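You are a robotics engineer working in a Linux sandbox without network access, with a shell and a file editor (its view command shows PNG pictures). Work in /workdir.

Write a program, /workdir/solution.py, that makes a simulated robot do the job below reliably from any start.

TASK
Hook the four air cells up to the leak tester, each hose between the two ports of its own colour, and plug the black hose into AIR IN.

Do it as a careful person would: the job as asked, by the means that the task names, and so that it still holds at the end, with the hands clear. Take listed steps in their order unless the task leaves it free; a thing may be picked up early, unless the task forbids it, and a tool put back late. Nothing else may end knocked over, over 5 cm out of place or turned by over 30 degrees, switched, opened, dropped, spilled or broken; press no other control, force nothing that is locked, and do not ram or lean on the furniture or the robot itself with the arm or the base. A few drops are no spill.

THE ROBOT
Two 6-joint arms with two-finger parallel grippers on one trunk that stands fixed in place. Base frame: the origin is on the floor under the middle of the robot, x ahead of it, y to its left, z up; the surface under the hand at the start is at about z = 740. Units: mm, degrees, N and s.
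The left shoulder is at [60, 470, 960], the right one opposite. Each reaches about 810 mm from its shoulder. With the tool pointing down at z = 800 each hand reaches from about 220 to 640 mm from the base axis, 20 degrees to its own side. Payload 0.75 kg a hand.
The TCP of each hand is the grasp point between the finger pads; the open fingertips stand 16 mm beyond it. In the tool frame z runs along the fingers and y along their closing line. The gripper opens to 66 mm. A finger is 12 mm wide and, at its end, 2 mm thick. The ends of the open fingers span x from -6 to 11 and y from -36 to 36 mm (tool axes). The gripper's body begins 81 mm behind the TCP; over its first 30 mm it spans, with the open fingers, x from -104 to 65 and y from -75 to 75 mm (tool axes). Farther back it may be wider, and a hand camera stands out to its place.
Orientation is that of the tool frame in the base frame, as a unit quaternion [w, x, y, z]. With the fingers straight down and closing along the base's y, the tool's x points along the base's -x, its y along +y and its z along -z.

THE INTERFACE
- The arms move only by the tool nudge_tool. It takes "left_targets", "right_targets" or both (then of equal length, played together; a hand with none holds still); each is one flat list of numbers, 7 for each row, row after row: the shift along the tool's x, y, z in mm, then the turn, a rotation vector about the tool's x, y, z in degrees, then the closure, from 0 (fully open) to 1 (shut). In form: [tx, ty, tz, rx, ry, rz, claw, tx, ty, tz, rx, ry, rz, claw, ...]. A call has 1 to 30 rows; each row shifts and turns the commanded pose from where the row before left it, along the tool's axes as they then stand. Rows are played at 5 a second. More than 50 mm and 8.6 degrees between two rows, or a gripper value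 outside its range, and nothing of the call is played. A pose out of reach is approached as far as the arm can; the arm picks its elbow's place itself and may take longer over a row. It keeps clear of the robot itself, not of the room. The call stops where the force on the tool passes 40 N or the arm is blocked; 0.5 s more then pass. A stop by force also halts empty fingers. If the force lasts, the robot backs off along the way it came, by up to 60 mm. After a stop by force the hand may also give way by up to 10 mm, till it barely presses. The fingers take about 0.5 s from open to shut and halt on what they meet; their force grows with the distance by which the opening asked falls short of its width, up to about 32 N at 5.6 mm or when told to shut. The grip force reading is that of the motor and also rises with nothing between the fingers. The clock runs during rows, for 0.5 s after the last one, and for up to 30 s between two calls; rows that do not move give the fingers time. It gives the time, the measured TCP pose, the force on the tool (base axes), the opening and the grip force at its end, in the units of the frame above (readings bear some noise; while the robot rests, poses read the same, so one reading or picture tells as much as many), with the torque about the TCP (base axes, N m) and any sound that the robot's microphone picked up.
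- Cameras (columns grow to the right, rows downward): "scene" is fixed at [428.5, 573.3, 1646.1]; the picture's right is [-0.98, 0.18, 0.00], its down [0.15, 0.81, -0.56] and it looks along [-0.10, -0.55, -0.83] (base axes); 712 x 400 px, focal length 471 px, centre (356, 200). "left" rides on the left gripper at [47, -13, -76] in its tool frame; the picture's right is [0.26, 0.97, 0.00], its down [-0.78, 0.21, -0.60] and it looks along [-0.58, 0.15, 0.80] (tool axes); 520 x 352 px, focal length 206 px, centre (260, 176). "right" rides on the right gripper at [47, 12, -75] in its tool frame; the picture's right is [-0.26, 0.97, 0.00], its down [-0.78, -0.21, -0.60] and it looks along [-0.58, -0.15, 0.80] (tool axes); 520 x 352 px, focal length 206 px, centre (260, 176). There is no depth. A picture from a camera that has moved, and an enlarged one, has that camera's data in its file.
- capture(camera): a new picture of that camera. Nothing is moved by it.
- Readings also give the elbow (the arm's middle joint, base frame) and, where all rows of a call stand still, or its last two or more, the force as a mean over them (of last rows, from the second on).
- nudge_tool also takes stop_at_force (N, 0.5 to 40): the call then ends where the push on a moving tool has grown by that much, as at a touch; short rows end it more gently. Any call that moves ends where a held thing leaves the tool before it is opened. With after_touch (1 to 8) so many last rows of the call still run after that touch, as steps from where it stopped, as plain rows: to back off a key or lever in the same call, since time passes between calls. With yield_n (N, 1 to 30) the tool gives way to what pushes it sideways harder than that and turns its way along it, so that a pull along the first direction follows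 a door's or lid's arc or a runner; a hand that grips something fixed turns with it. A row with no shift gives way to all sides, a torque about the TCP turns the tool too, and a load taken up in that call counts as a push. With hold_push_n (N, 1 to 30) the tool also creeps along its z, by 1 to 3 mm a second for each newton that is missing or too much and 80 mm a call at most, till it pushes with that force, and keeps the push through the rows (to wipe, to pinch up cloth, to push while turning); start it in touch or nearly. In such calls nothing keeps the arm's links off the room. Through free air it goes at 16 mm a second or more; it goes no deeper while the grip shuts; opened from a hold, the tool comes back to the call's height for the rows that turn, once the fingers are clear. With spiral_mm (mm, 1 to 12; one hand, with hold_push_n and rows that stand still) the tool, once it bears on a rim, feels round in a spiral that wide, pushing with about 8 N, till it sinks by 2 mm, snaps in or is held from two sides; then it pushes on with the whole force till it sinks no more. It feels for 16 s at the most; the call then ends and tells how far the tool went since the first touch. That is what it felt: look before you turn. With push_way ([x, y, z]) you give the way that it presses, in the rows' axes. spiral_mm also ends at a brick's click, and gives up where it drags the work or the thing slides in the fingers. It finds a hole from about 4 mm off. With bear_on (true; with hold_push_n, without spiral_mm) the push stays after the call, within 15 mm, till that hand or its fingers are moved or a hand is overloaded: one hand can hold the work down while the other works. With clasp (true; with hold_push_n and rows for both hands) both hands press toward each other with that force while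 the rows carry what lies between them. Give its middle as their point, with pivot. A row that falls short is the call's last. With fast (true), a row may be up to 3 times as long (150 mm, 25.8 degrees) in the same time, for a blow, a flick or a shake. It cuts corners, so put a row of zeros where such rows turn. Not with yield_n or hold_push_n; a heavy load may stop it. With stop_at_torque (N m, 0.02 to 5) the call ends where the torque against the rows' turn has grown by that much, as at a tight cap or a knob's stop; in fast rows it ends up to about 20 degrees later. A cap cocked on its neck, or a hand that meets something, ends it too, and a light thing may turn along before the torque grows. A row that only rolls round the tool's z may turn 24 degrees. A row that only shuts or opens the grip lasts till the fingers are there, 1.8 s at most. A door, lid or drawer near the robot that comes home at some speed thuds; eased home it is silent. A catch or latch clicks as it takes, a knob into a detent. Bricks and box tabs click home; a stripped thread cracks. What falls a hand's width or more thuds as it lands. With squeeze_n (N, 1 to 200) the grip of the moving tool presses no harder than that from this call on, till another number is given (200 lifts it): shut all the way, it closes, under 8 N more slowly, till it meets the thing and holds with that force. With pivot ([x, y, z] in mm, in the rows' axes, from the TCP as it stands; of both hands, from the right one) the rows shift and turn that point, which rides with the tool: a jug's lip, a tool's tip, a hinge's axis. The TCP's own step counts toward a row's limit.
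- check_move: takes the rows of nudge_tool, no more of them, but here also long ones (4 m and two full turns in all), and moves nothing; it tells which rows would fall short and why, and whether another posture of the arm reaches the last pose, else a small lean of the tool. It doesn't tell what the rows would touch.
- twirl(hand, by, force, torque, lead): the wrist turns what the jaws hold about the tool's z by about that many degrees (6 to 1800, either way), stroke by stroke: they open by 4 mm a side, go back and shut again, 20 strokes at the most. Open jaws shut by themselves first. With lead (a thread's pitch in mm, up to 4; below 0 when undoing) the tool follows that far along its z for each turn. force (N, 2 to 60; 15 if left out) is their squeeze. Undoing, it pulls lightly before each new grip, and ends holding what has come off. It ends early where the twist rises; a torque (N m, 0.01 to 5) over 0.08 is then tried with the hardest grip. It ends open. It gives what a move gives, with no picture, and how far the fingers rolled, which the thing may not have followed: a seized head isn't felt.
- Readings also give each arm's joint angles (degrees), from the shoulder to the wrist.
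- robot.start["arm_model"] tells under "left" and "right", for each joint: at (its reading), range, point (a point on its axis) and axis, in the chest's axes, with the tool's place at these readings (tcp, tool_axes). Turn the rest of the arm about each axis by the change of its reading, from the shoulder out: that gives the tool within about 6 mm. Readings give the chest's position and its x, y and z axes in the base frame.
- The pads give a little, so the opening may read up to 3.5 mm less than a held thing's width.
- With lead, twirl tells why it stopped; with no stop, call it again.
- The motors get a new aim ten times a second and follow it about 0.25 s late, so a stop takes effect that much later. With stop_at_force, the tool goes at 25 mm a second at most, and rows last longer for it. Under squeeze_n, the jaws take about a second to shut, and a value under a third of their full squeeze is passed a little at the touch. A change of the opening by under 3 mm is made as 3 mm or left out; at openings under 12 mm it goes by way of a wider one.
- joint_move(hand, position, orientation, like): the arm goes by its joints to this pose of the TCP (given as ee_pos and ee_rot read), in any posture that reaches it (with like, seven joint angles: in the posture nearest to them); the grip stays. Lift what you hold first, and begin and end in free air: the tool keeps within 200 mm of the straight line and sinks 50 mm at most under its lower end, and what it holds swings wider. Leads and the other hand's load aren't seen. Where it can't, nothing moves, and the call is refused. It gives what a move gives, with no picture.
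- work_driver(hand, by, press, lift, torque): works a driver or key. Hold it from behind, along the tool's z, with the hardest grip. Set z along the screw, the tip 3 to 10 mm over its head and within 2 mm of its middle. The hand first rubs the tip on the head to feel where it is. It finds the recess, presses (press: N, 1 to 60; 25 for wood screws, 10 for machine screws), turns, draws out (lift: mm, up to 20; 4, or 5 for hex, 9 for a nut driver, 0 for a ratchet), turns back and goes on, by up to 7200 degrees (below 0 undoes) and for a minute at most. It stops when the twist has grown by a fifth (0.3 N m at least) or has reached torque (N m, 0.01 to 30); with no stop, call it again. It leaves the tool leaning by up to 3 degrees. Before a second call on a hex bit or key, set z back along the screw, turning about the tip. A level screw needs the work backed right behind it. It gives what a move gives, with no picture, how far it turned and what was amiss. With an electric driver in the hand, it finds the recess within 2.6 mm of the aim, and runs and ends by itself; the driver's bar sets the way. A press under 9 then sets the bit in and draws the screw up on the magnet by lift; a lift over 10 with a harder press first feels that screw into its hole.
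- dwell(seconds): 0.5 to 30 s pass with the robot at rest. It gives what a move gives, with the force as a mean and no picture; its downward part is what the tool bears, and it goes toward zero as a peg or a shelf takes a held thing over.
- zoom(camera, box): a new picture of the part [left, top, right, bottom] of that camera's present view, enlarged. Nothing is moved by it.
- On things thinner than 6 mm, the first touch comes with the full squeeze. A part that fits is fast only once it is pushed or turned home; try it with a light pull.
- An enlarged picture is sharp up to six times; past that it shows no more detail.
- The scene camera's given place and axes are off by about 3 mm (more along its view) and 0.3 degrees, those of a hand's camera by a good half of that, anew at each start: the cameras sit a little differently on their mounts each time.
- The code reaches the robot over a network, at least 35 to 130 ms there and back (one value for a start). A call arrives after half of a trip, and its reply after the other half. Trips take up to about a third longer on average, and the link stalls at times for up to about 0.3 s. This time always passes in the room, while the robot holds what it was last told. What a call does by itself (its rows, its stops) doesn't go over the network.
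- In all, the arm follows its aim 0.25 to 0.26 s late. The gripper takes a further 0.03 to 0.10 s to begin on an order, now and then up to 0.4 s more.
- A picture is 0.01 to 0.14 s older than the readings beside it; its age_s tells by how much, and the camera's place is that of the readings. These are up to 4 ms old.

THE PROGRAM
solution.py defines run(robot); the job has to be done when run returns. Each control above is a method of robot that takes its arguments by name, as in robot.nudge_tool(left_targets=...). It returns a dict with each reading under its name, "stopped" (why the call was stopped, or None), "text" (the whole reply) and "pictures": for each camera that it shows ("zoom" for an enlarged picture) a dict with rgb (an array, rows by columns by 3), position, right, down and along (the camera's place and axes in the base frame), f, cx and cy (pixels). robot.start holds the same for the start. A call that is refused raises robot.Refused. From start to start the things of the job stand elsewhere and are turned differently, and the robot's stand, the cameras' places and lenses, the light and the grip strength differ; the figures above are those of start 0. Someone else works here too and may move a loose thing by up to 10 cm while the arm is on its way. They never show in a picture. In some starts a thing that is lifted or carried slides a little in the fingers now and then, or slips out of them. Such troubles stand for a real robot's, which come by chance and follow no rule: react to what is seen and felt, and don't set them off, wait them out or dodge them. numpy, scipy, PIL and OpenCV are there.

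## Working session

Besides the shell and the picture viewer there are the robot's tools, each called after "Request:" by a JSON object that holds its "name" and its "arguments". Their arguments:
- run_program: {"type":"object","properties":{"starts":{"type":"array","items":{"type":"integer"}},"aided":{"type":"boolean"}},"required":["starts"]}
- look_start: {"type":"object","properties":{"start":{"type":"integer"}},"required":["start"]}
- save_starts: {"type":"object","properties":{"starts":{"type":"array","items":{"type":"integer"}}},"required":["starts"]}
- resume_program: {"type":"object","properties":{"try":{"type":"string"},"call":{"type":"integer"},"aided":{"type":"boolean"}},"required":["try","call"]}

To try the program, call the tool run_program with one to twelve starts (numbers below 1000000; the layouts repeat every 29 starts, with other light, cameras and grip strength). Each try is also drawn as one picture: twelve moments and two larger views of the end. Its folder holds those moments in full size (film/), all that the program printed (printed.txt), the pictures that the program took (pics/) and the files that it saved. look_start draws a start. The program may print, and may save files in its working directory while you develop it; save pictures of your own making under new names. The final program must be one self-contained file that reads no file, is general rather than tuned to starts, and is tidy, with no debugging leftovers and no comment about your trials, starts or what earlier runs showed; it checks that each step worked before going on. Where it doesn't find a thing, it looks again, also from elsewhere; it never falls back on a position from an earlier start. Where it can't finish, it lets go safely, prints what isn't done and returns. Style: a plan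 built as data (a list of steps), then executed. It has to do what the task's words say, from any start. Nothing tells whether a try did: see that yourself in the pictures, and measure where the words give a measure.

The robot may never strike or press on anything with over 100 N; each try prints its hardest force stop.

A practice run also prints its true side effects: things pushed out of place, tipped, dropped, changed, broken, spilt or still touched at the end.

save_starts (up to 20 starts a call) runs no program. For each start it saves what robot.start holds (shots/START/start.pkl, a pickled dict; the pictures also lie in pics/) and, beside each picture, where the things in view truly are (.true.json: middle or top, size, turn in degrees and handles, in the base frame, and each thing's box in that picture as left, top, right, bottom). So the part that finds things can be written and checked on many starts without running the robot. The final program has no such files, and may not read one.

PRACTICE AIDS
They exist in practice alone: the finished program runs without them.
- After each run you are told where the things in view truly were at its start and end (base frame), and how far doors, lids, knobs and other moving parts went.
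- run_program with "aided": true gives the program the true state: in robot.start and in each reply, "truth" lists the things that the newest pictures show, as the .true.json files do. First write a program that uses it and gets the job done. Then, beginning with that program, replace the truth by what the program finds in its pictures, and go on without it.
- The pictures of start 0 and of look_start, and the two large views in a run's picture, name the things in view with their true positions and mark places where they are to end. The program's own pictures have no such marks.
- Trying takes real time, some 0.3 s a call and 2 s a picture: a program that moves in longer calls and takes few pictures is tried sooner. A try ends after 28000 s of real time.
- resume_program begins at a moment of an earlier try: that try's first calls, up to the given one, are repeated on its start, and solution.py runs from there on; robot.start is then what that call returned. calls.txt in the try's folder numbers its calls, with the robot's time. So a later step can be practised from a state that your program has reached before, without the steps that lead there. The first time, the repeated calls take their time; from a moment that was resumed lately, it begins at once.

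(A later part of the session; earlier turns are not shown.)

```bash
cd /workdir && ls && wc -l dev/*.py solution.py
```

```text
dev
dev_014
dev_018
pics
runs
shots
solution.py
start0
tmp
     8 dev/build.py
    25 dev/dbg.py
     1 dev/empty.py
    45 dev/exp2.py
    56 dev/exp3.py
    19 dev/exp4.py
    31 dev/kin.py
   186 dev/p1_geo.py
   289 dev/p2_vis.py
   243 dev/p3_arm.py
   157 dev/p4_job.py
   488 dev/p5_plug.py
   148 dev/p6_plan.py
    16 dev/plot.py
    39 dev/vis0.py
    65 dev/x1.py
    28 dev/x2.py
  1536 solution.py
  3380 total
```

```bash
cd /workdir && cat dev/p3_arm.py
```

```text
# -------------------------------------------------------------------- arms

class Arm:
    """One arm, steered in joint space so that its joints' friction can be allowed for.

    Joint angles are as the motors read them; offsets turns them into true ones.
    """
    JOINTS = [0, 1, 3, 4, 5, 6]
    STIFFNESS = np.array([2.5, 4.5, 7.8, 1.1, 2.0, 0.5])        # N m per degree
    SAG = np.array([0, -1.1, -0.25, -0.12, 0.1, -0.05])
    FRICTION = np.array([0.2, 0.9, 0.33, 0.18, 0.17, 0.12])

    def __init__(self, robot, side):
        self.robot, self.side = robot, side
        self.sign = 1 if side == "left" else -1
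        model = robot.start["arm_model"][side]
        chest = Pose(np.array(robot.start["chest position"]), np.array(robot.start["chest axes"]).T)
        self.zero = np.array(model["at"])[self.JOINTS]
        self.limits = np.array(model["range"])[self.JOINTS].T
        self.pivots = chest.apply(np.array(model["point"])[self.JOINTS])
        self.axes = unit(np.array(model["axis"])[self.JOINTS] @ chest.R.T)
        self.home = chest @ Pose(np.array(model["tcp"]), Rotation.from_matrix(np.array(model["tool_axes"]).T).as_matrix())
        self._lens = View(robot.start["pictures"][side])
        self.mount = self.home.inverse() @ self._lens.pose
        self.offsets = np.zeros(6)
        self.mount_error = np.zeros(6)
        # A joint stays behind its aim by its sag, plus or minus its friction. Both are learnt on the way.
        self.lag = np.column_stack([self.SAG, self.FRICTION])
        self.lag_doubt = np.array([np.diag([0.4, 0.3 * friction]) ** 2 for friction in self.FRICTION])
        self.q, self.aim = self.zero.copy(), self.zero.copy()
        self.claw = 0.0
        self.snaps = 0              # how often a snap has been heard
        self.reply = robot.start
        self.rest = self.solve(Pose(np.array([110, self.sign * 190, 1100]), hand_turn(-60 * self.sign, 0)))

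    def chain(self, q):
        """The tool's pose and Jacobian at these joint angles."""
        link = Pose(np.zeros(3), np.eye(3))
        pivots, axes = [], []
        for pivot, axis, angle in zip(self.pivots, self.axes, q - self.zero):
            pivots.append(link.apply(pivot))
            axes.append(link.R @ axis)
            joint = turn(axis * angle)
            link = link @ Pose(pivot - joint @ pivot, joint)
        tool = link @ self.home
        return tool, np.vstack([np.radians(np.cross(axes, tool.p - np.array(pivots))).T, np.array(axes).T])

    def tool(self, q=None):
        return self.chain((self.q if q is None else q) + self.offsets)[0]

    def camera(self, q=None):
        return self.tool(q) @ self.mount.varied(self.mount_error)

    def lens(self, q=None):
        """A stand-in for the hand camera's view, to tell where things would show."""
        self._lens.pose = self.camera(q)
        return self._lens

    def converge(self, pose, q, point=np.zeros(3), weights=np.eye(3) * 3):
        """Joint angles near q that bring a point of the tool, and its turn, to where they are in pose."""
        q = q.copy()
        for _ in range(40):
            tool, jacobian = self.chain(q)
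            moves = jacobian[:3] + np.radians(np.cross(jacobian[3:].T, tool.R @ point)).T
            rows = np.vstack([moves, weights @ jacobian[3:]])
            error = np.r_[pose.apply(point) - tool.apply(point), weights @ turn_vector(pose.R @ tool.R.T)]
            step = np.linalg.solve(rows.T @ rows + 0.003 * np.eye(6), rows.T @ error)
            q += step * min(1, 20 / (np.abs(step).max() + 1e-9))
            if np.abs(step).max() < 0.005:
                break
        return q

    def solve(self, pose):
        """Joint angles for a true tool pose; None if the arm does not get there with ease."""
        way = pose.apply(-WRIST * Z) - self.pivots[1]
        if np.linalg.norm(way) > ARM_LENGTH:
            return None
        q = self.converge(pose, np.array([-self.sign * yaw_of(way), 10, 80, 0, 70, 0]))
        tool = self.chain(q)[0]
        if np.linalg.norm(tool.p - pose.p) > 0.5 or np.linalg.norm(turn_vector(tool.R @ pose.R.T)) > 0.5:
            return None
        if np.sin(np.radians(q[4])) < 0:
            q = self.converge(pose, q * [1, 1, 1, 1, -1, 1] + [0, 0, 0, 180, 0, 180])
        q = (q - self.offsets + 180) % 360 - 180
        return q if self.room(q) > 0 else None

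    def near(self, pose, q=None):
        """Joint angles for a true tool pose that lies close to the present one, or to that of q."""
        q = self.converge(pose, (self.q if q is None else q) + self.offsets) - self.offsets
        return np.clip(q, self.limits[0] + 2, self.limits[1] - 2)

    def room(self, q):
        """How many degrees the joints are from their limits and from a straight elbow or wrist."""
        return min((q - self.limits[0]).min() - 4, (self.limits[1] - q).min() - 4, q[2] - 20, q[4] - 12)

    def gaze(self, point, hand, distance):
        """The tool pose with this turn from which the camera sees a point above the fingers."""
        return Pose(point - hand @ self.mount.apply(distance * unit(np.array([0, -0.6, 1]))), hand)

    def take(self, reply):
        self.reply = reply
        self.snaps += "snap" in reply["text"]
        w, x, y, z = reply[self.side + "_ee_rot"]
        read = Pose(np.array(reply[self.side + "_ee_pos"]), Rotation.from_quat([x, y, z, w]).as_matrix())
        self.q = self.converge(read, np.array(reply[self.side + "_joint angles"])[self.JOINTS])

    @property
    def gap(self):
        return self.reply[self.side + "_finger_gap"]

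    @property
    def force(self):
        return np.array(self.reply[self.side + "_force"])

    def send(self, aims):
        """Plays these aims, one row each where they lie close enough together."""
        aims = [part for start, aim in zip([self.aim, *aims], aims) for part in self.spread(start, aim, 45)]
        for first in range(0, len(aims), 30):
            batch = aims[first:first + 30]
            poses = [self.chain(aim)[0] for aim in (self.aim, *batch)]
            steps = [before.inverse() @ after for before, after in zip(poses, poses[1:])]
            rows = [float(value) for step in steps for value in (*step.p, *turn_vector(step.R), self.claw)]
            reply = self.robot.nudge_tool(**{self.side + "_targets": rows})
            self.aim = batch[-1]
            self.take(reply)
            trace("send", self.side, len(rows) // 7, self.aim, self.q, self.reply)  #DBG
            if reply["stopped"] or "out of reach" in reply["text"]:
                dbg("STOP", reply["stopped"], [t for t in reply["text"].splitlines() if "reach" in t], self.tool().p)  #DBG
                self.held_up()

    def held_up(self):
        """Brings the aim back to where the arm is and gives up the move."""
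        self.jump(self.q + self.lag[:, 0])
        dbg("resynced", self.tool().p, self.aim - self.q, self.force)  #DBG
        raise Setback("the %s arm was held up" % self.side)

    def jump(self, q):
        """Goes to these joint angles by the robot's own path, which also makes the aim known."""
        pose = self.chain(q)[0]
        x, y, z, w = Rotation.from_matrix(pose.R).as_quat().tolist()
        self.take(self.robot.joint_move(hand=self.side, position=pose.p.tolist(), orientation=[w, x, y, z],
                                        like=np.insert(q, 2, 0).tolist()))
        self.aim = q.copy()

    def spread(self, start, goal, stride):
        """Aims from start to goal in rows that move the tool by about a stride at most."""
        speeds = np.array([self.chain(start + (goal - start) * t)[1] @ (goal - start) for t in np.linspace(0, 1, 7)])
        count = int(np.ceil(max(np.linalg.norm(speeds[:, :3], axis=1).max() / stride, 1e-6,
                                np.linalg.norm(speeds[:, 3:], axis=1).max() / 7, np.abs(goal - start).max() / 14)))
        return [start + (goal - start) * (i + 1) / count for i in range(count)]

    def lead(self, way):
        """How far the aim has to lie from where the joints are to stop, coming this way."""
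        return self.lag[:, 0] + self.lag[:, 1] * np.clip(way / 0.04, -1, 1)

    def strain(self, point, force):
        """How much farther the aim has to lie for a point of the tool to press with this force."""
        tool, jacobian = self.chain(self.q + self.offsets)
        return (np.degrees(force) @ jacobian[:3] + np.cross(point - tool.p, force) @ jacobian[3:]) / 1000 / self.STIFFNESS

    def move(self, *stops, stride=35.0, free=True):
        """Moves through these joint angles. A move that ends in free air tells the joints' lag."""
        aims, place, start = [], self.q, self.q
        for stop in stops:
            way = stop - place
            aims += [aim + self.lead(way) for aim in self.spread(place, stop, stride)]
            place = stop
        self.send(aims)
        if np.linalg.norm(self.tool().p - self.tool(place).p) > 22:
            dbg("ASTRAY", self.tool().p, self.tool(place).p)  #DBG
            self.held_up()
        self.lag_doubt[:, 0, 0] += min(0.4, 0.008 * np.abs(self.q - start).max()) ** 2
        if len(stops) == 1:
            way = np.where(np.abs(self.q - start) > 0.1, self.q - start, way)
        for joint in np.flatnonzero(free & (np.abs(way) > (0.1 if len(stops) == 1 else 0.6))):
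            row = np.array([1, np.sign(way[joint])])
            doubt = self.lag_doubt[joint]
            gain = doubt @ row / (row @ doubt @ row + 0.1 ** 2)
            self.lag[joint] += gain * np.clip(self.aim[joint] - self.q[joint] - row @ self.lag[joint], -0.8, 0.8)
            doubt -= np.outer(gain, row @ doubt)
        self.lag = np.column_stack([np.clip(self.lag[:, 0], self.SAG - 1.3, self.SAG + 1.3),
                                    np.clip(self.lag[:, 1], 0.3 * self.FRICTION, 2.5 * self.FRICTION)])

    def ask_gap(self, gap):
        """Sets the opening for the rows that follow."""
        self.claw = float(np.clip(1 - gap / FULL_GAP, 0, 1))

    def grip(self, gap):
        """Takes any push off the tool, then opens or shuts the fingers."""
        self.move(self.q, free=False)
        self.ask_gap(gap)
        self.send([self.aim])

    def slide(self, *poses, stride=15.0, free=True):
        """Moves through these tool poses, which lie close by."""
        self.move(*[self.near(pose) for pose in poses], stride=stride, free=free)

    def look(self, points=None, most=6.0):
        """A picture of the hand camera with its true pose, enlarged round these points if given."""
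        self.send([self.aim])       # lets the arm settle
        if points is None:
            reply = self.robot.capture(camera=self.side)
        else:
            reply = self.robot.zoom(camera=self.side, box=box_round(self.lens(), points, most))
        view = View(reply["pictures"][self.side if points is None else "zoom"])
        view.joints, view.pose, view.tool = self.q, self.camera(), self.tool()
        return view


def box_round(lens, points, most=6.0):
    """The least part of a camera's picture that still shows these points."""
    pixels = np.clip(lens.project(points), 0, lens.size)
    span = np.clip((np.ptp(pixels, axis=0) / lens.size).max(), 1 / most, 1) * lens.size
    corner = np.clip((pixels.min(0) + pixels.max(0) - span) / 2, 0, lens.size - span)
    return [int(round(v)) for v in (*corner, *(corner + span))]


def calibrate(arms, panels, sightings):
    """Fits joint offsets, camera mounts and panel poses to the ports seen.

    A sighting is (arm, view, panel, colour, where the port seemed to be in the camera's frame).
    """
    spreads = np.r_[0.4, 0.5, 0.5, 3, 3, 4, 1.5, 1.5, 2.5, 0.2, 0.2, 0.2]
    guess = np.r_[np.concatenate([np.r_[arm.offsets, arm.mount_error] for arm in arms]),
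                  np.concatenate([np.r_[panel.pose.p, yaw_of(panel.pose.R[:, 0])] for panel in panels])]
    seen = np.array([sighting[-1] for sighting in sightings])
    distances = np.linalg.norm(seen, axis=1, keepdims=True)

    def misfit(values):
        for arm, part in zip(arms, values[:12 * len(arms)].reshape(-1, 12)):
            arm.offsets, arm.mount_error = part[:6].copy(), part[6:].copy()
        for panel, part in zip(panels, values[12 * len(arms):].reshape(-1, 4)):
            panel.pose = Pose(part[:3].copy(), turn(part[3] * Z))
        for view, arm in {view: arm for arm, view, *_ in sightings}.items():
            view.pose = arm.camera(view.joints)
        expected = np.array([view.pose.local(panel.port(colour).p) for _, view, panel, colour, _ in sightings])
        gaps = ((unit(expected) - seen / distances) * distances).ravel() / 0.2
        return np.r_[np.sign(gaps) * np.sqrt(8 * (np.sqrt(1 + gaps ** 2 / 4) - 1)),
                     values[:12 * len(arms)] / np.tile(spreads, len(arms)),
                     [(panel.pose.p[2] - PORT_HEIGHT) / 0.5 for panel in panels]]

    misfit(least_squares(misfit, guess, max_nfev=40).x)
```

```bash
cd /workdir && cat dev/p5_plug.py
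```

```text
# ------------------------------------------------------------ finding plugs

@dataclass(eq=False)
class End:
    """One end of a hose, and the port that it belongs in."""
    panel: Panel
    colour: str
    misses: list = field(default_factory=list)      # grasps that failed, and where
    offered: bool = False                           # whether it may have been left in the port

    def __str__(self):
        return "the %s hose's plug for the %s" % (self.colour, self.panel.name)

    @property
    def port(self):
        return self.panel.port(self.colour)

    @property
    def done(self):
        return self.colour in self.panel.plugged


def anchor(cell, end):
    """Where the hose's other end is held fast, and how far from there this end reaches; None if it is loose."""
    if end.colour == "black":
        return cell.tester.pose.apply(REGULATOR_OUTLET), 230.0
    for panel in cell.panels:
        if panel is not end.panel and end.colour in panel.plugged:
            return panel.port(end.colour).apply(-PLUG_FACE * X), 520.0
    return None


def loose_plugs(cell, view, end, height_sd, near=None):
    """The plugs in a picture that may be this end, the likeliest first."""
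    fast = anchor(cell, end)

    def allowed(points):
        fits = cell.on_bench(points, 18 if end.colour == "black" else 55)
        if near is not None:
            fits &= np.linalg.norm(points - near, axis=1) < 45
        if fast is None:
            return fits & ((cell.tester.pose.local(points)[:, 1] > -290) == (end.panel is cell.tester))
        distance = np.linalg.norm(points - view.on_level(view.project(fast[0]), BENCH + PLUG_RADIUS), axis=1)
        return fits & (distance > 28) & (distance < fast[1] + 250)

    plugs = find_plugs(view, end.colour, allowed, height_sd)
    keep("seek", view, end.colour, plugs)  #DBG
    dbg("seek", [(*np.round(plug.p, 1).tolist(), round(yaw_of(plug.R[:, 0])), round(np.degrees(plug.R[2, 0]))) for plug in plugs])  #DBG
    return plugs


def search(cell, end):
    """Yields where the plug seems to lie, with a picture of what lies round it, from ever more viewpoints."""
    panels = [end.panel]
    if end.colour != "black" and anchor(cell, end):
        panels += [panel for panel in cell.panels if panel is not end.panel]
    for panel in panels:
        view = cell.overview(panel)
        for plug in loose_plugs(cell, view, end, 0.5)[:3]:
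            yield plug, view
    for panel in panels:
        for y in np.linspace(panel.reach[0] + 90, panel.reach[1] - 90, 3):
            try:
                view = cell.look_at(panel, panel.pose.apply([-BENCH_DEPTH / 2, y, BENCH - PORT_HEIGHT]), 150, distances=(290, 240))
            except Setback:
                continue
            for plug in loose_plugs(cell, view, end, 3.0)[:2]:
                yield plug, view


def locate(cell, end):
    """The plug as a hand camera sees it from above (None if it is not found), and the points of other hoses."""
    for guess, overview in search(cell, end):
        view = cell.look_at(end.panel, guess.p, 50, yaw_of(guess.R[:, 0]))
        for plug in loose_plugs(cell, view, end, 4.0, guess.p):
            return plug, other_hoses(overview, end.colour) + np.clip(plug.p - guess.p, -15, 15)
    return None, None


def other_hoses(view, colour):
    """Points of the bench that are covered by any other colour."""
    tint = np.max([view.tint(other) for other in (*COLOURS, "black") if other != colour], 0)
    return view.on_level(np.argwhere(tint > 0.5)[:, ::-1], BENCH + HOSE_RADIUS)


# ------------------------------------------------------------ handling plugs

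@dataclass(frozen=True)
class Grasp:
    """A way to take a lying thing by its sides, with the fingertips level with its underside."""
    arm: Arm
    tilt: float
    lean: float = 0.0
    flip: float = 0.0

    def pose(self, thing, gap=TAKING_GAP, rise=0.0):
        yaw = yaw_of(thing.R[:, 0]) + self.flip
        hand = hand_turn(yaw, self.tilt, self.lean)
        floor = thing.p[2] - PLUG_RADIUS if thing.p[2] > BENCH + PLUG_RADIUS + 4 else BENCH
        height = floor + 1.5 - (finger_points(gap) @ hand[2]).min()
        middle = thing.p - 2 * heading(yaw - self.flip) + hand[:, 2] * (height - thing.p[2]) / hand[2, 2]
        return Pose(middle + rise * turn(self.lean * heading(yaw)) @ Z, hand)

    def ease(self, cell, thing):
        """How much room the hand and the joints have at this grasp; 0 if it will not do."""
        room = cell.clearance(self.pose(thing), TAKING_GAP)
        for rise in (0, 50):
            q = self.arm.solve(self.pose(thing, rise=rise)) if room > 0 else None
            room = 0 if q is None else min(room, 2 * self.arm.room(q))
        return room

    def held(self, plug, tool=None):
        """The plug's pose in the tool frame once the pads have centred it and set it parallel to them."""
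        local = (tool or self.pose(plug)).inverse() @ plug
        return in_fingers(Pose(local.p * [1, 0, 1], level_frame(local.p, local.R[:, 0] * [1, 0, 1]).R))


def in_fingers(held):
    """The same plug in the tool frame, with its y toward the closing line and its z toward the hand."""
    axis = held.R[:, 0]
    side = -np.sign(axis[0]) * unit(Y - axis * axis[1])
    return Pose(held.p, np.column_stack([axis, side, np.cross(axis, side)]))


def plugging_pose(port, held, roll):
    """The tool pose that has the held plug home in the port, rolled about the port's axis."""
    return port @ Pose(-PLUG_FACE * X, turn(roll * X)) @ held.inverse()


def sighting_pose(port, held, roll, aside):
    """The tool pose from which the camera sees the port past the held plug and its hose."""
    home = plugging_pose(port, held, roll)
    way = port.R[:, 0]
    return home.shifted(PLUG_FACE * way - home.R[:, 2] * 48 / max(0.3, home.R[:, 2] @ way) + aside * port.R[:, 1])


def best_roll(cell, arm, port, held, margin=0.0):
    """The roll about the port's axis that leaves the arm most at ease; None if none leaves this margin."""
    options = []
    for roll in (0, 12, -12, 24, -24, 36, -36):
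        home = plugging_pose(port, held, roll)
        if cell.clearance(home, TAKING_GAP) > margin - 1:
            qs = [arm.solve(pose) for pose in (home, sighting_pose(port, held, roll, 0))]
            room = min(25, *[-1 if q is None else arm.room(q) for q in qs])
            if room > margin:
                options.append((room - 0.2 * abs(roll), roll))
    return max(options)[1] if options else None


def plugging_grasp(cell, end, plug, shunned=()):
    """A grasp from which the plug can go straight into its port, if there is one."""
    for tilts, arm in itertools.product(((40, 34, 46), (27,)), cell.arms_for(end.panel)):
        for lean, tilt in itertools.product((0, 10, -10), tilts):
            grasp = Grasp(arm, tilt, lean)
            if grasp not in shunned and grasp.ease(cell, plug) > 5:
                if best_roll(cell, arm, end.port, grasp.held(plug), 3) is not None:
                    return grasp
    return None


def moving_grasp(cell, end, thing, leans, shunned=()):
    """The most upright grasp by which a plug or hose can be moved, if there is one."""
    for lean in leans:
        grasps = [Grasp(arm, tilt, side * lean, flip) for flip in (0, 180) for arm in cell.arms_for(end.panel)
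                  for tilt in (0, 15, -15) for side in {1, -1 if lean else 1}]
        eases = {grasp: min(15, grasp.ease(cell, thing)) for grasp in grasps if grasp not in shunned}
        if max(eases.values(), default=0) > 4:
            return max(eases, key=eases.get)
    return None


def line_up(cell, grasp, end, plug):
    """Hovers over a plug and measures it with the hand camera until the hand is lined up."""
    arm = grasp.arm
    arm.ask_gap(30)
    for _ in range(4):
        if grasp.ease(cell, plug) < 1:
            raise Setback("%s is out of reach" % end)
        cell.go(arm, grasp.pose(plug, rise=32))
        view = arm.look(around(plug.p, 45))
        seen = loose_plugs(cell, view, end, 3.0, plug.p)
        seen = [other for other in seen if angle_between(other.R[:, 0], plug.R[:, 0]) < 60]
        if not seen:
            seen, agreement = fit_plug(view, end.colour, plug, lying_prior(3.0, 6), (5, 3, 1.5, 0.8))
            keep("refit", view, end.colour, [seen]); dbg("refit", agreement, seen.p - plug.p)  #DBG
            if agreement < 0.4:
                raise Setback("%s is not where it was seen" % end)
            seen = [seen]
        before, plug = plug, seen[0]
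        if np.linalg.norm(plug.p - before.p) < 10 and angle_between(plug.R[:, 0], before.R[:, 0]) < 10:
            return plug
    raise Setback("%s could not be measured" % end)


def pinch(grasp, thing, width):
    """Takes a thing of this width off the bench. Gives the tool's pose at the moment of the grip."""
    arm = grasp.arm
    arm.ask_gap(TAKING_GAP)
    arm.slide(grasp.pose(thing, rise=28), grasp.pose(thing, rise=14), stride=20)
    above = grasp.pose(thing, rise=12)
    if abs(above.local(arm.tool().p)[1]) > 1.5:
        arm.slide(above)
    dbg("above", above.local(arm.tool().p))  #DBG
    gaps = (TAKING_GAP, width + 3) if abs(grasp.lean) > 12 else (TAKING_GAP,)
    for gap in gaps:        # the lower finger of a leaning hand rises as it closes, so the hand follows it down
        arm.ask_gap(gap)
        for sink in (2, 4.5):
            pose = grasp.pose(thing, gap).shifted(-sink * Z)
            arm.slide(pose, stride=8, free=False)
            dbg("down", sink, arm.tool().p - grasp.pose(thing, gap).p, arm.force)  #DBG
            if arm.tool().p[2] > pose.p[2] + 1.2 or arm.force[2] > 14:
                break
    arm.grip(0)
    tool = arm.tool()
    dbg("shut", tool.p - grasp.pose(thing).p, arm.gap)  #DBG
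    arm.slide(grasp.pose(thing, rise=45), stride=20)
    dbg("lifted", arm.gap)  #DBG
    return tool


def holds_plug(arm):
    return arm.claw == 1 and abs(arm.gap - 2 * PLUG_RADIUS + 1.5) < 2.5


def measure_held(arm, colour, held):
    """Measures the plug in the fingers. Gives its pose in the tool frame, or None if it is not made out."""
    view = arm.look(around(arm.tool().apply(held.p), 24))
    hidden = among_fingers(view, 2 * PLUG_RADIUS, 60 if colour == "black" else 0)

    def prior(pose):
        local = view.tool.inverse() @ pose
        return [*((local.p - held.p * [1, 0, 1]) / [4, 1.2, 4]), np.degrees(local.R[1, 0]) / 2,
                np.degrees(local.R[:, 0] @ held.R[:, 2]) / 10]

    fits = []
    for slide, pitch in ((0, 0), (5, 0), (-5, 0), (0, 15), (0, -15)):
        guess = view.tool @ held.varied([slide, 0, 0, 0, pitch, 0])
        fits.append(fit_plug(view, colour, guess, prior, (4, 2.5, 1.5, 0.8, 0.5), hidden))
        if fits[-1][1] > 0.7:
            break
    plug, agreement = max(fits, key=lambda fit: fit[1])
    local = view.tool.inverse() @ plug
    keep("held", view, colour, [plug], held=held)  #DBG
    dbg("held", agreement, len(fits), local.p, "was", held.p, "yaw", np.degrees(local.R[1, 0]), "tilt", np.degrees(np.arcsin(local.R[2, 0])), "gap", arm.gap)  #DBG
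    return in_fingers(local) if agreement > 0.4 else None


def likeliest_hole(misses):
    """Where on a port's face the hole most likely is, given the spots at which the nipple met the face."""
    grid = np.dstack(np.meshgrid(*[np.arange(-4, 4.1, 0.25)] * 2))
    odds = np.exp(-(grid ** 2).sum(2) / 3.5)
    for miss in misses:
        odds /= 1 + np.exp(4 * (1.3 - np.linalg.norm(grid - miss, axis=2)))
    return grid.reshape(-1, 2)[cv2.GaussianBlur(odds, (0, 0), 3).argmax()]


class Feed:
    """A held plug on its way along a port's axis. Depths are those of the nipple's tip behind the face."""

    def __init__(self, arm, port, held, roll):
        self.arm, self.port, self.held = arm, port, held
        self.home = plugging_pose(port, held, roll)
        self.way, self.up = port.R[:, 0], port.R @ turn(roll * X) @ Z
        self.centre = np.zeros(2)       # where on the face the hole is taken to be
        self.entered = self.snapped = False

    def tip(self):
        return self.port.local(self.arm.tool().apply(self.held.apply(PLUG_TIP * X)))

    def pose(self, depth):
        return self.home.shifted(self.port.R @ np.r_[depth - PLUG_TIP + PLUG_FACE, self.centre])

    def enter(self):
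        """Takes the hole to be where the nipple now is."""
        self.centre, self.entered = self.tip()[1:], True

    def peck(self):
        """Sets the nipple at one likely spot after another, till it goes in."""
        misses = []
        self.arm.slide(self.pose(-21).shifted(8 * self.up), self.pose(-15))
        while len(misses) < 5 and holds_plug(self.arm):
            self.centre = likeliest_hole(misses)
            for depth in (-10, -6.5, -3.5, -3, -3, -2.5):
                self.arm.slide(self.pose(depth))
                dbg("align", depth, self.tip(), self.centre, self.arm.force)  #DBG
                if depth > -4 and np.linalg.norm(self.tip()[1:] - self.centre) < 0.7:
                    break
            self.push()
            if self.entered:
                return
            misses.append(self.tip()[1:])
        self.arm.slide(self.pose(-10), self.pose(-17), stride=6)

    def push(self):
        """Feeds the plug on along the axis, pressing harder as it resists, till it snaps in or stands on the face."""
        arm = self.arm
        force, trim, snaps, stops = 0.0, np.zeros(6), arm.snaps, 0
        for _ in range(24):
            depth = self.tip()[0]
            goal = arm.near(self.pose(depth + (2.5 if force < 7 else 1.5)))
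            try:
                arm.send([goal + arm.lead(goal - arm.q) + arm.strain(self.port.p, force * self.way) + trim])
            except Setback:
                stops += 1
            reached = self.tip()[0]
            dbg("push", force, self.tip(), arm.force, arm.snaps > snaps)  #DBG
            if arm.snaps > snaps:
                self.entered = self.snapped = True
                return
            if reached > 3.5 and not self.entered:
                self.enter()
                trim[:] = 0
            trim += 0.5 * (arm.near(self.pose(reached)) - arm.q)
            if reached - depth < 1.5:
                force += 3.5 if np.linalg.norm(arm.force) < 35 else 7
            if force > (40 if self.entered else 11) or reached > 19 or stops > 1 or not holds_plug(arm):
                return

    def let_go(self):
        let_go(self.arm, -8 * self.way + 45 * self.up)


def let_go(arm, away):
    """Opens the fingers and draws the hand away."""
    arm.grip(TAKING_GAP)
    arm.slide(arm.tool().shifted(away))


def insert(cell, arm, end, held):
    """Carries the held plug to its port and feeds it in, measuring both anew for each go. Tells whether it snapped."""
    for go, aside in enumerate(np.array([22, -22, 30, -14]) * cell.arms[end.panel.hand].sign):
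        roll = best_roll(cell, arm, end.port, held)
        if roll is None:
            raise Setback("%s sits badly in the fingers" % end)
        poses = [sighting_pose(end.port, held, roll, aside * share) for share in (1, -1, 0)]
        cell.go(arm, next(pose for pose in poses if arm.solve(pose) is not None))
        if not holds_plug(arm):
            raise Setback("%s has left the fingers" % end)
        view = arm.look(around(end.port.p, 30))
        cell.learn(arm, view, end.panel, {end.colour: fit_disc(view, end.colour, end.port, 6)})
        disc = fit_disc(view, end.colour, end.port, 4)
        keep("port", view, end.colour, marks=[end.port.p] + ([disc.p] if disc else []), port=end.port)  #DBG
        dbg("port", disc and disc.p - end.port.p, "roll", roll, "room", arm.room(arm.q))  #DBG
        measured = measure_held(arm, end.colour, held)
        held = measured or held
        if measured is None or (disc is None and go == 0):
            continue
        home = plugging_pose(end.port, held, roll)
        if cell.clearance(home, 2 * PLUG_RADIUS) > -1 and arm.solve(home) is not None:
            feed = Feed(arm, disc or end.port, held, roll)
            end.offered = True
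            feed.peck()
            if feed.entered:
                feed.let_go()
                return feed.snapped
    raise Setback("%s did not go in" % end)


def standing_out(cell, end):
    """Looks at a port: how far its plug stands out from home, or None if it holds none."""
    for yaw in (0, 25 * cell.arms[end.panel.hand].sign):
        view = cell.look_at(end.panel, end.port.apply(-12 * X), 35, yaw, (35, 25, 45, 15), (150, 200))
        port = fit_disc(view, end.colour, end.port, 4) or end.port

        def prior(pose):
            return [*(port.local(pose.p)[1:] / 0.8), *(np.degrees(pose.R[:, 0] @ port.R)[1:] / 2.5)]

        fits = [fit_plug(view, end.colour, port.varied([-PLUG_FACE - out, 0, 0, 0, 0, 0]), prior, (3, 1.5, 0.8))
                for out in (0, 5, 10)]
        plug, agreement = max(fits, key=lambda fit: fit[1])
        keep("seat", view, end.colour, [plug], port=end.port)  #DBG
        dbg("seat", end.colour, agreement, port.local(plug.p) + PLUG_FACE * X, port.p - end.port.p)  #DBG
        if agreement > 0.4:
            return -port.local(plug.p)[0] - PLUG_FACE
    return None


def plugging_arms(cell, end):
    """The arms that reach the end's port, each with a plug's usual place in its fingers and the roll for that."""
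    for arm in cell.arms_for(end.panel):
        held = Grasp(arm, TILT).held(level_frame((BENCH + PLUG_RADIUS) * Z, X))
        roll = best_roll(cell, arm, end.port, held, 3)
        if roll is not None:
            yield arm, held, roll


def press_in(cell, end, out):
    """Takes hold of a plug that stands out of its port and pushes it home. Tells whether it snapped."""
    for arm, held, roll in plugging_arms(cell, end):
        feed = Feed(arm, end.port, held, roll)
        pose = feed.home.shifted(-out * feed.way)
        arm.ask_gap(TAKING_GAP + 4)
        cell.go(arm, pose.shifted(-8 * feed.way + 45 * feed.up))
        arm.slide(pose.shifted(15 * feed.up), pose, stride=10, free=False)
        arm.grip(0)
        if holds_plug(arm):
            feed = Feed(arm, end.port, measure_held(arm, end.colour, held) or held, roll)
            feed.enter()
            feed.push()
        feed.let_go()
        return feed.snapped
    return False


def lying_places(cell, end, plug, others):
    """Poses on the free bench that the plug may be moved to, the handiest first."""
    x, y, _ = cell.tester.pose.local(plug.p)
    spots = cell.tester.pose.apply([(u, y + v, BENCH + PLUG_RADIUS - PORT_HEIGHT)
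                                    for u in np.arange(-BENCH_DEPTH + 45, -85, 12) for v in np.arange(-240, 241, 20)])
    fast = anchor(cell, end)
    if fast:
        spots = spots[np.linalg.norm(spots - fast[0], axis=1) < max(fast[1], np.linalg.norm(plug.p - fast[0]) - 10)]
    tree = cKDTree(np.vstack([others, np.zeros(3)])[:, :2])
    places = []
    for yaw in range(-90, 91, 15):
        axis = heading(yaw)
        gaps = np.min([tree.query((spots + s * axis)[:, :2])[0] for s in (-22, 0, 18)], 0)
        moves = spots - plug.p
        costs = (np.linalg.norm(moves, axis=1) + 1.5 * np.maximum(0, -moves @ plug.R[:, 0])
                 + 2 * angle_between(axis, plug.R[:, 0]) + 12 * np.maximum(0, 24 - gaps))
        places += [(cost, spot, axis) for cost, spot in zip(costs, spots)]
    return (level_frame(spot, axis) for _, spot, axis in sorted(places, key=lambda place: place[0]))


def lay_down(cell, arm, end, held, plug, others):
    """Lays the held plug, which came from the pose plug, where it can be taken for plugging in."""
    takers = [Grasp(taker, TILT) for taker, _, _ in plugging_arms(cell, end)]
    for place in lying_places(cell, end, plug, others):
        if any(all(taker.ease(cell, place.varied([0, 0, 0, 0, 0, yaw])) > 15 for yaw in (10, -10)) for taker in takers):
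            pose = place @ held.inverse()
            pose = pose.shifted(max(0, BENCH + 2.5 - pose.apply(finger_points(TAKING_GAP))[:, 2].min()) * Z)
            if cell.clearance(pose, TAKING_GAP) > 8 and arm.solve(pose) is not None:
                dbg("lay", place.p, yaw_of(place.R[:, 0]))  #DBG
                cell.go(arm, pose.shifted(25 * Z))
                arm.slide(pose, stride=10, free=False)
                return let_go(arm, 45 * Z)
    raise Setback("there is no place to lay %s" % end)


def drags(cell, end, plug):
    """Ways to draw a hose's end toward the middle of the free bench: a stretch to pinch, a grasp and a shift."""
    view = cell.overview(end.panel, 170)
    fast = anchor(cell, end)
    stretches = find_stretches(view, end.colour, lambda points: cell.on_bench(points, 0))
    if end.colour == "black":
        stretches = [stretch for stretch in stretches if np.linalg.norm(stretch.p - fast[0]) < fast[1] + 60]
    keep("hose", view, marks=[s.p for s in stretches])  #DBG
    if not stretches:
        return
    root = fast[0] if fast else end.port.apply(-1000 * cell.arms[end.panel.hand].sign * Y)
    tail = plug.p if plug else max((stretch.p for stretch in stretches), key=lambda p: np.linalg.norm(p - root))
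    others = cKDTree(np.vstack([other_hoses(view, end.colour), np.zeros(3), *[place for _, place in end.misses]]))
    stretches = [stretch for stretch in stretches if 45 < np.linalg.norm(stretch.p - tail) < 330]
    for stretch in sorted(stretches, key=lambda s: np.linalg.norm(s.p - tail) + 15 * max(0, 20 - others.query(s.p)[0])):
        grasp = moving_grasp(cell, end, stretch, (0, 12, 20))
        (x, y, _), (tail_x, tail_y, _) = cell.tester.pose.local([stretch.p, tail])
        across = np.clip(x - 1.2 * (tail_x + BENCH_DEPTH / 2), 45 - BENCH_DEPTH, -70) - x
        for share in (1, 0.7) if grasp else ():
            shift = share * cell.tester.pose.R @ [across, np.copysign(70, y - tail_y), 0]
            if grasp.ease(cell, stretch.shifted(shift)) > 4:
                yield stretch, grasp, shift


def drag_clear(cell, end, plug):
    """Frees a plug that cannot be gripped, or is not to be seen, by drawing its hose along."""
    for stretch, grasp, shift in drags(cell, end, plug):
        dbg("DRAG", stretch.p, grasp.arm.side, grasp.tilt, grasp.lean, grasp.flip, shift)  #DBG
        arm = grasp.arm
        end.misses.append((None, stretch.p))
        arm.ask_gap(30)
        cell.go(arm, grasp.pose(stretch, rise=32))
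        view = arm.look(around(stretch.p, 45))
        seen = find_stretches(view, end.colour, lambda points: np.linalg.norm(points - stretch.p, axis=1) < 40)
        keep("hose", view, marks=[s.p for s in seen])  #DBG
        seen = min(seen, key=lambda other: np.linalg.norm(other.p - stretch.p), default=None)
        if seen is None:
            raise Setback("the %s hose is not where it was seen" % end.colour)
        stretch = level_frame(seen.p, seen.R[:, 0] * np.sign(seen.R[:, 0] @ stretch.R[:, 0]))
        if grasp.ease(cell, stretch) < 1:
            raise Setback("the %s hose is out of reach" % end.colour)
        pinch(grasp, stretch, 2 * HOSE_RADIUS)
        if arm.gap < 1.5:
            raise Setback("the %s hose is not in the fingers" % end.colour)
        arm.slide(*[grasp.pose(stretch).shifted(share * shift + up * Z) for share, up in ((0.5, 40), (1, 30), (1, 6))], free=False)
        return let_go(arm, 45 * Z)
    raise Setback("%s %s" % (end, "cannot be gripped where it lies" if plug else "was not found"))
```

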